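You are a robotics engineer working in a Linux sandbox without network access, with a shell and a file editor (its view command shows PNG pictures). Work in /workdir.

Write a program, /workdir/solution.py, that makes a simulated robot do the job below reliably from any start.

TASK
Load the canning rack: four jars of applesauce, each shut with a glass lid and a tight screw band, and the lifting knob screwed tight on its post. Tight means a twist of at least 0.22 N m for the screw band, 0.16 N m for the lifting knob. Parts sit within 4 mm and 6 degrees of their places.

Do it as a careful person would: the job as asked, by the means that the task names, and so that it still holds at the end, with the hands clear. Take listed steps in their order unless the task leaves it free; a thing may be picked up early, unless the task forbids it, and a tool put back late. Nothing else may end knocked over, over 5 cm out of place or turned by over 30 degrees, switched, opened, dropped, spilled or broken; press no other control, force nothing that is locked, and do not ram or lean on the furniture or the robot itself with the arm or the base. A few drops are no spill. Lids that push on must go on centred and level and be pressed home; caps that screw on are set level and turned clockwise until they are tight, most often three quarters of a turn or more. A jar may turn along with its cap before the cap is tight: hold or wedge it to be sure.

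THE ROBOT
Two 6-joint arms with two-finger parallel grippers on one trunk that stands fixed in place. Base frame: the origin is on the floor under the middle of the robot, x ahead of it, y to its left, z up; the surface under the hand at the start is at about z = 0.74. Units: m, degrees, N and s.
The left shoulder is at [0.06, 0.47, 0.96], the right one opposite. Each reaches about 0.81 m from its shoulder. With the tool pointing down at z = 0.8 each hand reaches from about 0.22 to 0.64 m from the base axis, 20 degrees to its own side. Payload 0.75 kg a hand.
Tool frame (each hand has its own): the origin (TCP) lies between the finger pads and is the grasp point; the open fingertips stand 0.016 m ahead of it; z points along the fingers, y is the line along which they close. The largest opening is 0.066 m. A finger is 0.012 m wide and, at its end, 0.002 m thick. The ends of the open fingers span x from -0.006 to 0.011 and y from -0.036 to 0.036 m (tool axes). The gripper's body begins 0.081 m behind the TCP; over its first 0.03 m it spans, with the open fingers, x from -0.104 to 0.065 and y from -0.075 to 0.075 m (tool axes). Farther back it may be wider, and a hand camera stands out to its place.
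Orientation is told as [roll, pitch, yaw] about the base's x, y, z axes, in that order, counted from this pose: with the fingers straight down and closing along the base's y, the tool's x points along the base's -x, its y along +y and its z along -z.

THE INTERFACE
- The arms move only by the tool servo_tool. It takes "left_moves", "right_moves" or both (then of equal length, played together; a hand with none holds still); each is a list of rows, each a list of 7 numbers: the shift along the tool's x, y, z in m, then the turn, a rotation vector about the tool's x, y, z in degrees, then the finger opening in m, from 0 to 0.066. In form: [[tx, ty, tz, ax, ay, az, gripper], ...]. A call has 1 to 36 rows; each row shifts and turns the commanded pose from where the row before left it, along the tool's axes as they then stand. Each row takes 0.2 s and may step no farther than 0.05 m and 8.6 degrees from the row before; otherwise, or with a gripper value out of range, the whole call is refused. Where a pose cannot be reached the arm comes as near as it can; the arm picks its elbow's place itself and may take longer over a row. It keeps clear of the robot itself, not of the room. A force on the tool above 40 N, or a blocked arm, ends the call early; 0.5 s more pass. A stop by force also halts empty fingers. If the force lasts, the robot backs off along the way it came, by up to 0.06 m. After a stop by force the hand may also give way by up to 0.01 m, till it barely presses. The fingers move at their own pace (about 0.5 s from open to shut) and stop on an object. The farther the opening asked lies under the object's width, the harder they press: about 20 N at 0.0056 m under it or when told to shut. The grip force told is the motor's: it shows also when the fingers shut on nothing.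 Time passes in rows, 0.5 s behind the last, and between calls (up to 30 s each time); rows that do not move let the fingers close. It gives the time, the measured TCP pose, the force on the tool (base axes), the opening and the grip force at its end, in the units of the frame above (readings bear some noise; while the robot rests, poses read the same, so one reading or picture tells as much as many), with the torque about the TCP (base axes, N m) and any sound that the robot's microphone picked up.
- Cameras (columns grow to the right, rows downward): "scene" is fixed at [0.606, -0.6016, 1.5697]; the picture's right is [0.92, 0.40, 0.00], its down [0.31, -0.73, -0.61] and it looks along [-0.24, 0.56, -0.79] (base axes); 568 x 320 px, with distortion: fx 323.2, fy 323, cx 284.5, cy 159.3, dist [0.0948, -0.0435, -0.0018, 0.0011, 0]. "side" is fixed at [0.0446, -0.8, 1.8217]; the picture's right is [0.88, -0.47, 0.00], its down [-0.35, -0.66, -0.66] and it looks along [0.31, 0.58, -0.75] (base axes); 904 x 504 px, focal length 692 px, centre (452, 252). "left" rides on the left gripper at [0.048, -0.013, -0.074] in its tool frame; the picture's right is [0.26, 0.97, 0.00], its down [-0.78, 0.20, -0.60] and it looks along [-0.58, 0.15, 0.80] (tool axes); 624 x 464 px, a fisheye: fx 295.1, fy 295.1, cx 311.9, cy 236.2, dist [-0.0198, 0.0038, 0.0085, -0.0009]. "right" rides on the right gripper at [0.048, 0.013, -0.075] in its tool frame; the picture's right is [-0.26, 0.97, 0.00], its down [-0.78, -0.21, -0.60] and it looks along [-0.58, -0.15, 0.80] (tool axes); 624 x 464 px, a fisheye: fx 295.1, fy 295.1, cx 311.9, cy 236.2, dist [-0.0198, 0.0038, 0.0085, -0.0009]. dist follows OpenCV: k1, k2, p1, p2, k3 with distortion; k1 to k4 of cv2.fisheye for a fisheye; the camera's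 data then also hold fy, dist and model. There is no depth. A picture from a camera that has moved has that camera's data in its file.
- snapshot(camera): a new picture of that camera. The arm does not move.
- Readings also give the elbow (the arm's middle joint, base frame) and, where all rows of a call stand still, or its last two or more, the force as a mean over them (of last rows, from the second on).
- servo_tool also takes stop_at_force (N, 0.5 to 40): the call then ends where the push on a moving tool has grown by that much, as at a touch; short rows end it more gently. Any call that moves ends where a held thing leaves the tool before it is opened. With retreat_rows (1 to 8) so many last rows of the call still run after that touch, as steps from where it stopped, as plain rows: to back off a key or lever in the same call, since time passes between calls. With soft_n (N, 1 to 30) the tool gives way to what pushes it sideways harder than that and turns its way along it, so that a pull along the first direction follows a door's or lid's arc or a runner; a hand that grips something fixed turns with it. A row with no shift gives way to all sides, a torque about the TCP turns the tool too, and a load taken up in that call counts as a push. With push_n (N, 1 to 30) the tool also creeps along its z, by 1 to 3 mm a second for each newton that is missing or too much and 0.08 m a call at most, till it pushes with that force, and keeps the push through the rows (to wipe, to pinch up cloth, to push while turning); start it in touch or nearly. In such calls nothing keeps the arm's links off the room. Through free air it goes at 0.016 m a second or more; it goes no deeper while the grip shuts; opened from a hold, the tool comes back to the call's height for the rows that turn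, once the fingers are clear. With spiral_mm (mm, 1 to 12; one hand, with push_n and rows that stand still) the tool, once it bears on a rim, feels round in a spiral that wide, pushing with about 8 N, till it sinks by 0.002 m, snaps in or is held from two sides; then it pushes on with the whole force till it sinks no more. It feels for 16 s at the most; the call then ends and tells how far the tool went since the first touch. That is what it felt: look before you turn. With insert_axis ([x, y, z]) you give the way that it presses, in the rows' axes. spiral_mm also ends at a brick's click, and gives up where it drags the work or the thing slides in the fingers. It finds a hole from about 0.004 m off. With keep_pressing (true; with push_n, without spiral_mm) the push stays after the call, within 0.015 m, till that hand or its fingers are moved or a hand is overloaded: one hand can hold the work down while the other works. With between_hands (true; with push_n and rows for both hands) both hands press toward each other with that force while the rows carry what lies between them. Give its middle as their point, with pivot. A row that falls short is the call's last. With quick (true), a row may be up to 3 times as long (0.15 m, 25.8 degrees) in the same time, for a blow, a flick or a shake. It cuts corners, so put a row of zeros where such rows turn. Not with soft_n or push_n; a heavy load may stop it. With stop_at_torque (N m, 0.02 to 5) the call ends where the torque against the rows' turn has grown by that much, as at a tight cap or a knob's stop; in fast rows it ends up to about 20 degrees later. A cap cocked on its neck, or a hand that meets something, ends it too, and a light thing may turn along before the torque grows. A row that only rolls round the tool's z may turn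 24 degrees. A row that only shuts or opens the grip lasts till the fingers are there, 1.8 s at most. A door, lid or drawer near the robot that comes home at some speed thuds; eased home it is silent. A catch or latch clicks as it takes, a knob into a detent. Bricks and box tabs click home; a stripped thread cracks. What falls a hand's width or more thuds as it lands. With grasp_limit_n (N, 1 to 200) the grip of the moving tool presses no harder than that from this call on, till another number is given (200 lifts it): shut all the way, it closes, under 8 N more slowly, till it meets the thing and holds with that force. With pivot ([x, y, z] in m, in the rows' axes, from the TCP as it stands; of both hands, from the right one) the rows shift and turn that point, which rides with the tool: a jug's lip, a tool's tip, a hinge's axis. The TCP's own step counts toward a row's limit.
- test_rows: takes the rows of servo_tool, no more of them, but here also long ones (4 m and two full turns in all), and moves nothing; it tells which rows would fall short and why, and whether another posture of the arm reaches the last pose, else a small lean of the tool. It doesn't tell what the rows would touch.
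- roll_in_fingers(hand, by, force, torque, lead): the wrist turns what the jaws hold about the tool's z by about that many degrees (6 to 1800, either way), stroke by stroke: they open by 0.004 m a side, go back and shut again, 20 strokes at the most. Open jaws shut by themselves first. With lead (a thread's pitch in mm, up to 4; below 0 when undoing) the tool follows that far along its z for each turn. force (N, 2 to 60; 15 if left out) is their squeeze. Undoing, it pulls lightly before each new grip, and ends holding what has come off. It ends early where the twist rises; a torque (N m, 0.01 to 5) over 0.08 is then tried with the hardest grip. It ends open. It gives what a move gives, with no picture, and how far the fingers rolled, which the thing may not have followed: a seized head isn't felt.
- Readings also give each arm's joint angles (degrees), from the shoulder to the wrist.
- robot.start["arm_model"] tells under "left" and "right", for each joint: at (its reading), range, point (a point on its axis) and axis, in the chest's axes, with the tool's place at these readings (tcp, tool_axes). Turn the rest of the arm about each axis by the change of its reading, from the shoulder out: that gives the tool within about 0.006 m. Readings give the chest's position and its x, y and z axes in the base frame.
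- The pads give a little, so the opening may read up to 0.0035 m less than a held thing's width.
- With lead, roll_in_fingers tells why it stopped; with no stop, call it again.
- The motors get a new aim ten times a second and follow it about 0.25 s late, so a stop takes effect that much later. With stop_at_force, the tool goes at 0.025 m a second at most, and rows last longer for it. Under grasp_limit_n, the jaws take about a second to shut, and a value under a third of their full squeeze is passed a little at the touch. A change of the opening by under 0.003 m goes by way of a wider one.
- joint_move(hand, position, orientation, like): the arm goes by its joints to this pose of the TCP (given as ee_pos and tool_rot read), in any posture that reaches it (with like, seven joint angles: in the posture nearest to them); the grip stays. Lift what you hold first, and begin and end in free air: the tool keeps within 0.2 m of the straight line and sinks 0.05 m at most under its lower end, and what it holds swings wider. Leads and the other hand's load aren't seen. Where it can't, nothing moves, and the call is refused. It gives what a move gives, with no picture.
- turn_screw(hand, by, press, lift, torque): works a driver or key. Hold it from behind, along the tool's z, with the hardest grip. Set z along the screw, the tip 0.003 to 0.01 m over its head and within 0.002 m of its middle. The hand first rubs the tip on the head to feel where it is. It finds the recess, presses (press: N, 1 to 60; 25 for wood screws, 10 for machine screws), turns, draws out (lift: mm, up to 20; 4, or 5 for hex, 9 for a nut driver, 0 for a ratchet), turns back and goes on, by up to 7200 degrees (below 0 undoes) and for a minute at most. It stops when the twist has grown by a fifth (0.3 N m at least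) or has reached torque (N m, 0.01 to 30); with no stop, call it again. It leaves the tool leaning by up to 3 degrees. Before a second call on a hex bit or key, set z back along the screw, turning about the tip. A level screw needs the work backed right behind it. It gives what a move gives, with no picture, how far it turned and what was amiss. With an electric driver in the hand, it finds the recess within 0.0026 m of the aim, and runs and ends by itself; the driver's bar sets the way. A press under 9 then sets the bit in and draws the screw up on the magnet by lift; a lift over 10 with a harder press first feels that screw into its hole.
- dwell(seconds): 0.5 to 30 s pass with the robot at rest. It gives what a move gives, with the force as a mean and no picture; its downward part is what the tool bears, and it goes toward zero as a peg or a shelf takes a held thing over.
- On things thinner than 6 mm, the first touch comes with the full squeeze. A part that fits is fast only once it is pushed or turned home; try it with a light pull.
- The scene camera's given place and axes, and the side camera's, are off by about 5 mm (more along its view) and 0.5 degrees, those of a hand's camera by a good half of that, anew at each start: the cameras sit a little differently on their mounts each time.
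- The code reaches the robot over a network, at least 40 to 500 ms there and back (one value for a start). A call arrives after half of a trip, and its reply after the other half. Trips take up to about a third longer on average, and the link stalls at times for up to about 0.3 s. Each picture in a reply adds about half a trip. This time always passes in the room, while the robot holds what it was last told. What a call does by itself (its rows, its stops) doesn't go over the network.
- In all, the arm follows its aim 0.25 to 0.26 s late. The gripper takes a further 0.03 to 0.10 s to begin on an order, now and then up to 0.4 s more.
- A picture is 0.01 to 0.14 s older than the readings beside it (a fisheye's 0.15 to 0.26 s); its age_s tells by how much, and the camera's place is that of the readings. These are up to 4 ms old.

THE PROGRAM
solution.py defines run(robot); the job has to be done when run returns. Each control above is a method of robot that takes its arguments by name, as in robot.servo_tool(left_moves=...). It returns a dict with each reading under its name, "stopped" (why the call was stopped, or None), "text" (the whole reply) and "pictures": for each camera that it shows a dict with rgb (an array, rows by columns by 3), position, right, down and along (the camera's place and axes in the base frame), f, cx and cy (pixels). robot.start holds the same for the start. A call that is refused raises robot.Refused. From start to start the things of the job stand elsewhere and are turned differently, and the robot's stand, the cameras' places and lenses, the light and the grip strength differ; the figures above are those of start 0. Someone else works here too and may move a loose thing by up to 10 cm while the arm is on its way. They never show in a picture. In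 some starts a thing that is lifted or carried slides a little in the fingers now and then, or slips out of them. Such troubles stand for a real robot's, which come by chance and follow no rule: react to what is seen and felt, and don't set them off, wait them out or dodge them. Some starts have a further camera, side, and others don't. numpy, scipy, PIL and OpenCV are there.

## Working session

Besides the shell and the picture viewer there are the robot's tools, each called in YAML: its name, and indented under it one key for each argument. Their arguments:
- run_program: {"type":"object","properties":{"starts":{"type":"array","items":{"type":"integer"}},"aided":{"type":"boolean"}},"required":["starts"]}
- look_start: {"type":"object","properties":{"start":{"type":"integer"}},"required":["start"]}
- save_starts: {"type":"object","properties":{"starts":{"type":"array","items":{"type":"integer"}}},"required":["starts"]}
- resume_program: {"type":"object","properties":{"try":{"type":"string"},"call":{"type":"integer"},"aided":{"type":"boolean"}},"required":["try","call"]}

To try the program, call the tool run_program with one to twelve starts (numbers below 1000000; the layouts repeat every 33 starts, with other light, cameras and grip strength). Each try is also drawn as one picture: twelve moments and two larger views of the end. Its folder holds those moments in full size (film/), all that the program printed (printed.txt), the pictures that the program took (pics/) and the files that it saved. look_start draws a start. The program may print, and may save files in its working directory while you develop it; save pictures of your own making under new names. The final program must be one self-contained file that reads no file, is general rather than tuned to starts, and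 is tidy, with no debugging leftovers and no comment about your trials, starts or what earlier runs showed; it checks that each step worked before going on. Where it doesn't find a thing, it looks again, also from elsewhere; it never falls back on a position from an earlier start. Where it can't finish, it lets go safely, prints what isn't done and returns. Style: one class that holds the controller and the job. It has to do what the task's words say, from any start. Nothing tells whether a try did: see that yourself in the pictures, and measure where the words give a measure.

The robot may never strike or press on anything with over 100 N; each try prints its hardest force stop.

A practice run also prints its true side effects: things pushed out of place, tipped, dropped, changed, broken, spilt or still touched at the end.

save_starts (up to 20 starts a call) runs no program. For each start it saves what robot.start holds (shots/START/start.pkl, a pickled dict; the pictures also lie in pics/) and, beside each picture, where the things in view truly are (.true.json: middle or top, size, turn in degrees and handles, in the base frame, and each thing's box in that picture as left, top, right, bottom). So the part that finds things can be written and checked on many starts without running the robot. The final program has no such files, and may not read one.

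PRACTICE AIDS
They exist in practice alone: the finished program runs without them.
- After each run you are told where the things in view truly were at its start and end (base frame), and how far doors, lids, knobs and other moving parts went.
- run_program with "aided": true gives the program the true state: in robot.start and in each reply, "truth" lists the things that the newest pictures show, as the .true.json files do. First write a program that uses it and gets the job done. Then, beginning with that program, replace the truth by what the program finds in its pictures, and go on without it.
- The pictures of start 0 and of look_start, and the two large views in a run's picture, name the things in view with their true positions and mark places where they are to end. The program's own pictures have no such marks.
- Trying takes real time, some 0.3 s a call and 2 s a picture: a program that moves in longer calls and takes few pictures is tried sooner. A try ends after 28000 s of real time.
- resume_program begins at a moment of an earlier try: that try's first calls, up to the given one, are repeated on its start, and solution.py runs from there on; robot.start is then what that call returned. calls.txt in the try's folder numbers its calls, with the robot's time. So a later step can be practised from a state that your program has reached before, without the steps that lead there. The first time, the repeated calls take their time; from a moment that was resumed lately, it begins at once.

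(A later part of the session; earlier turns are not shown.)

View /tmp/ends039.png

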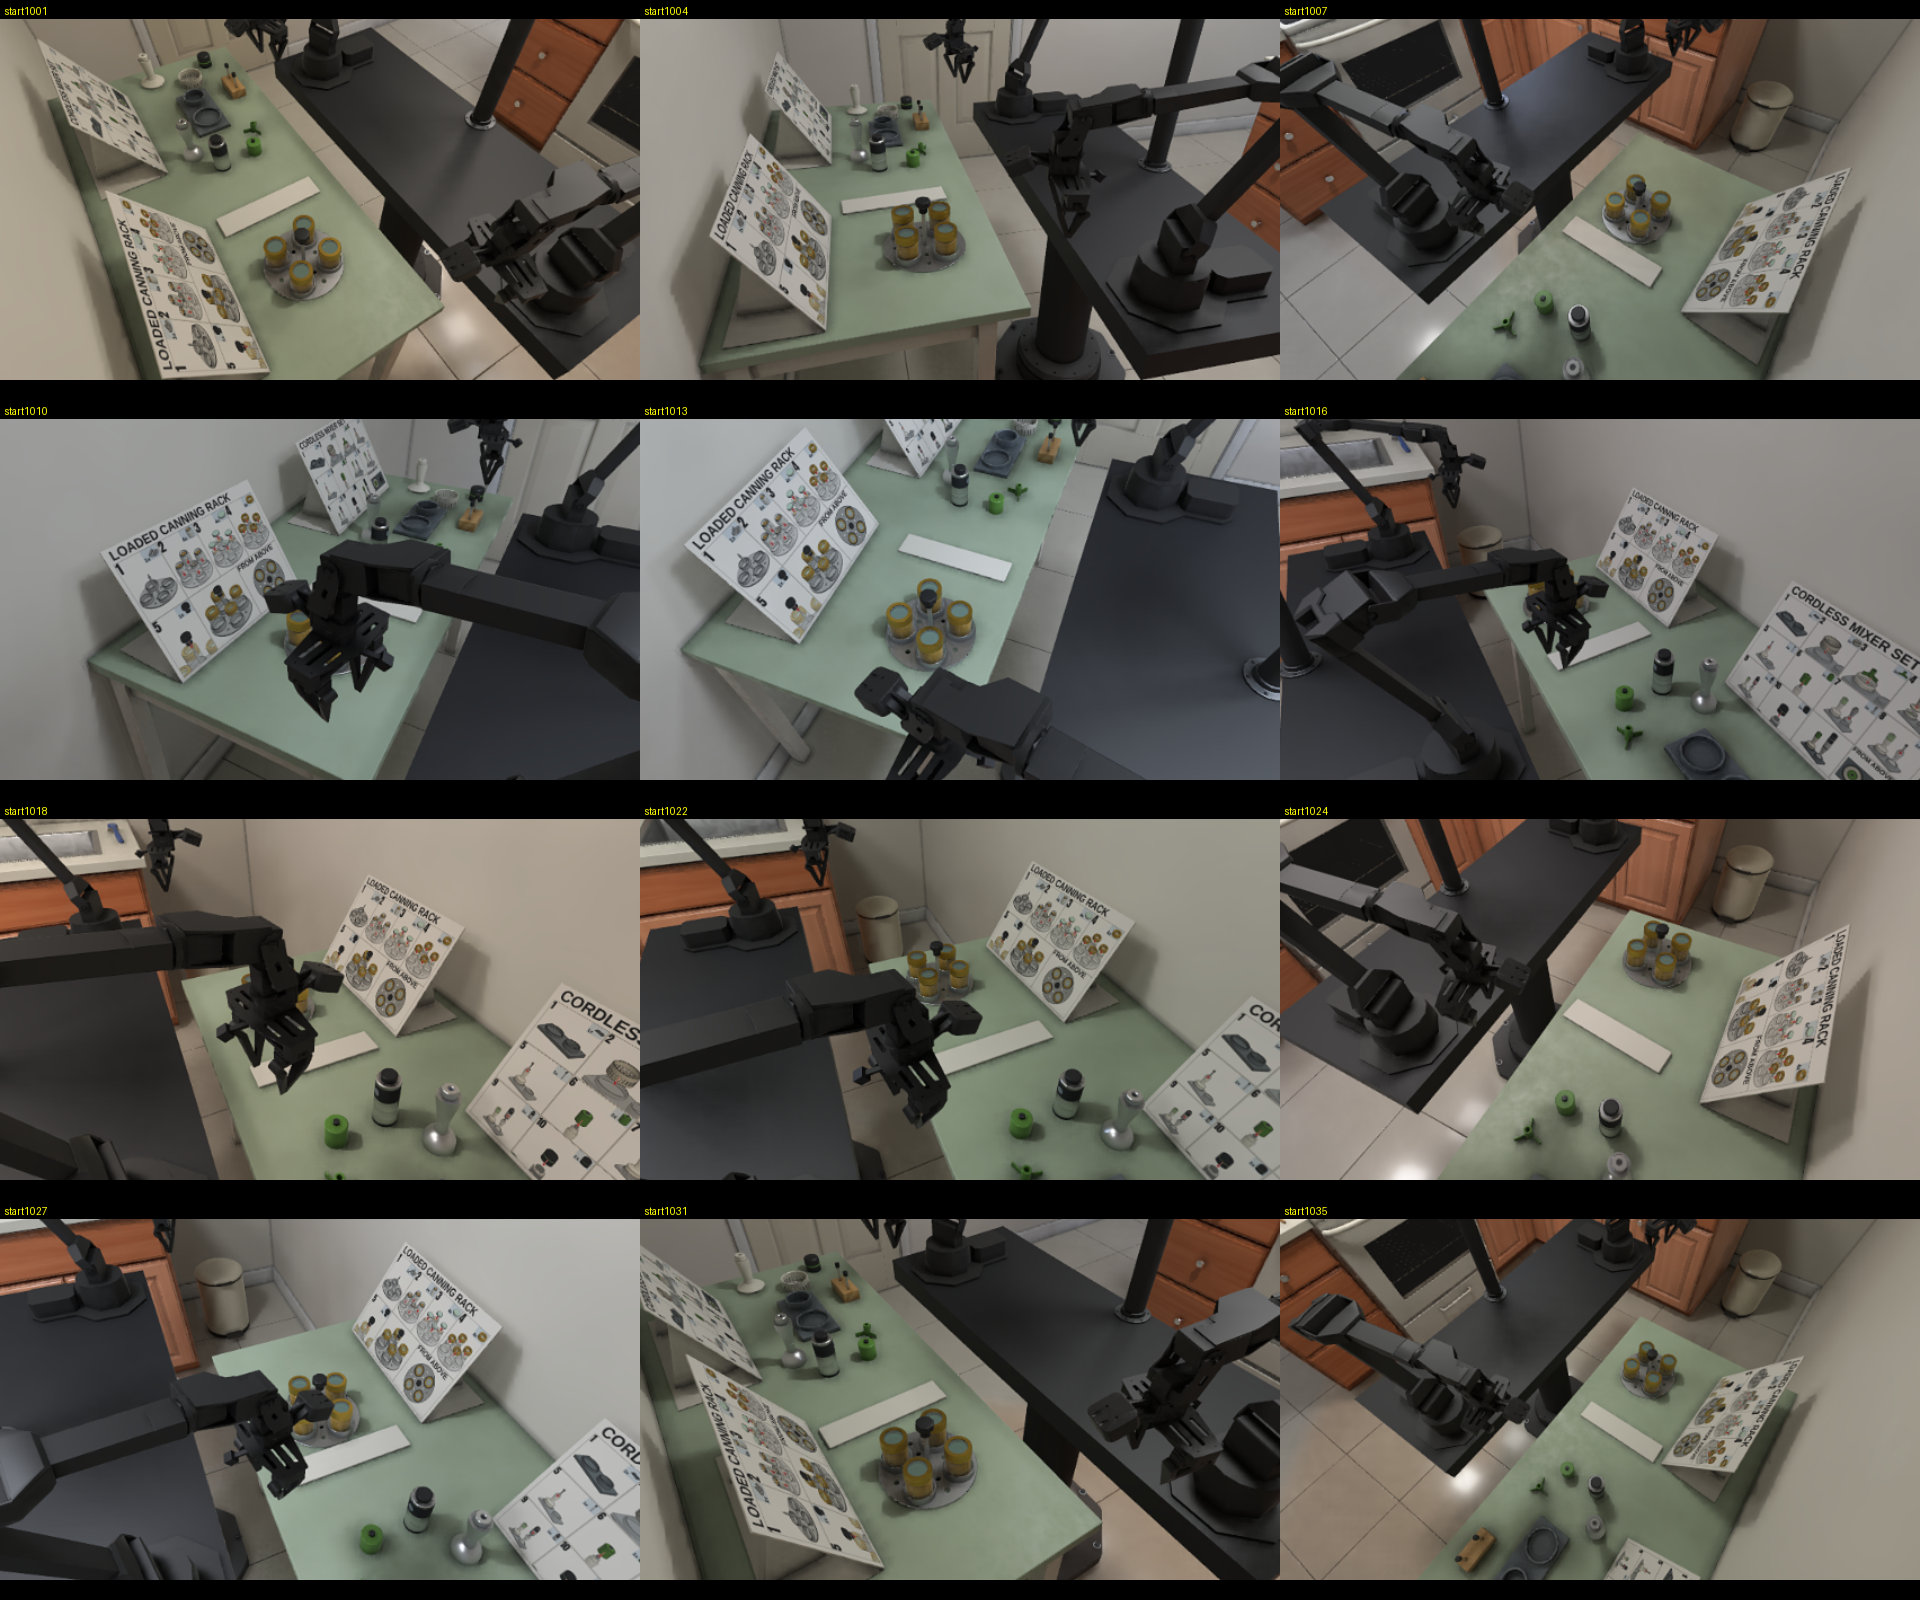

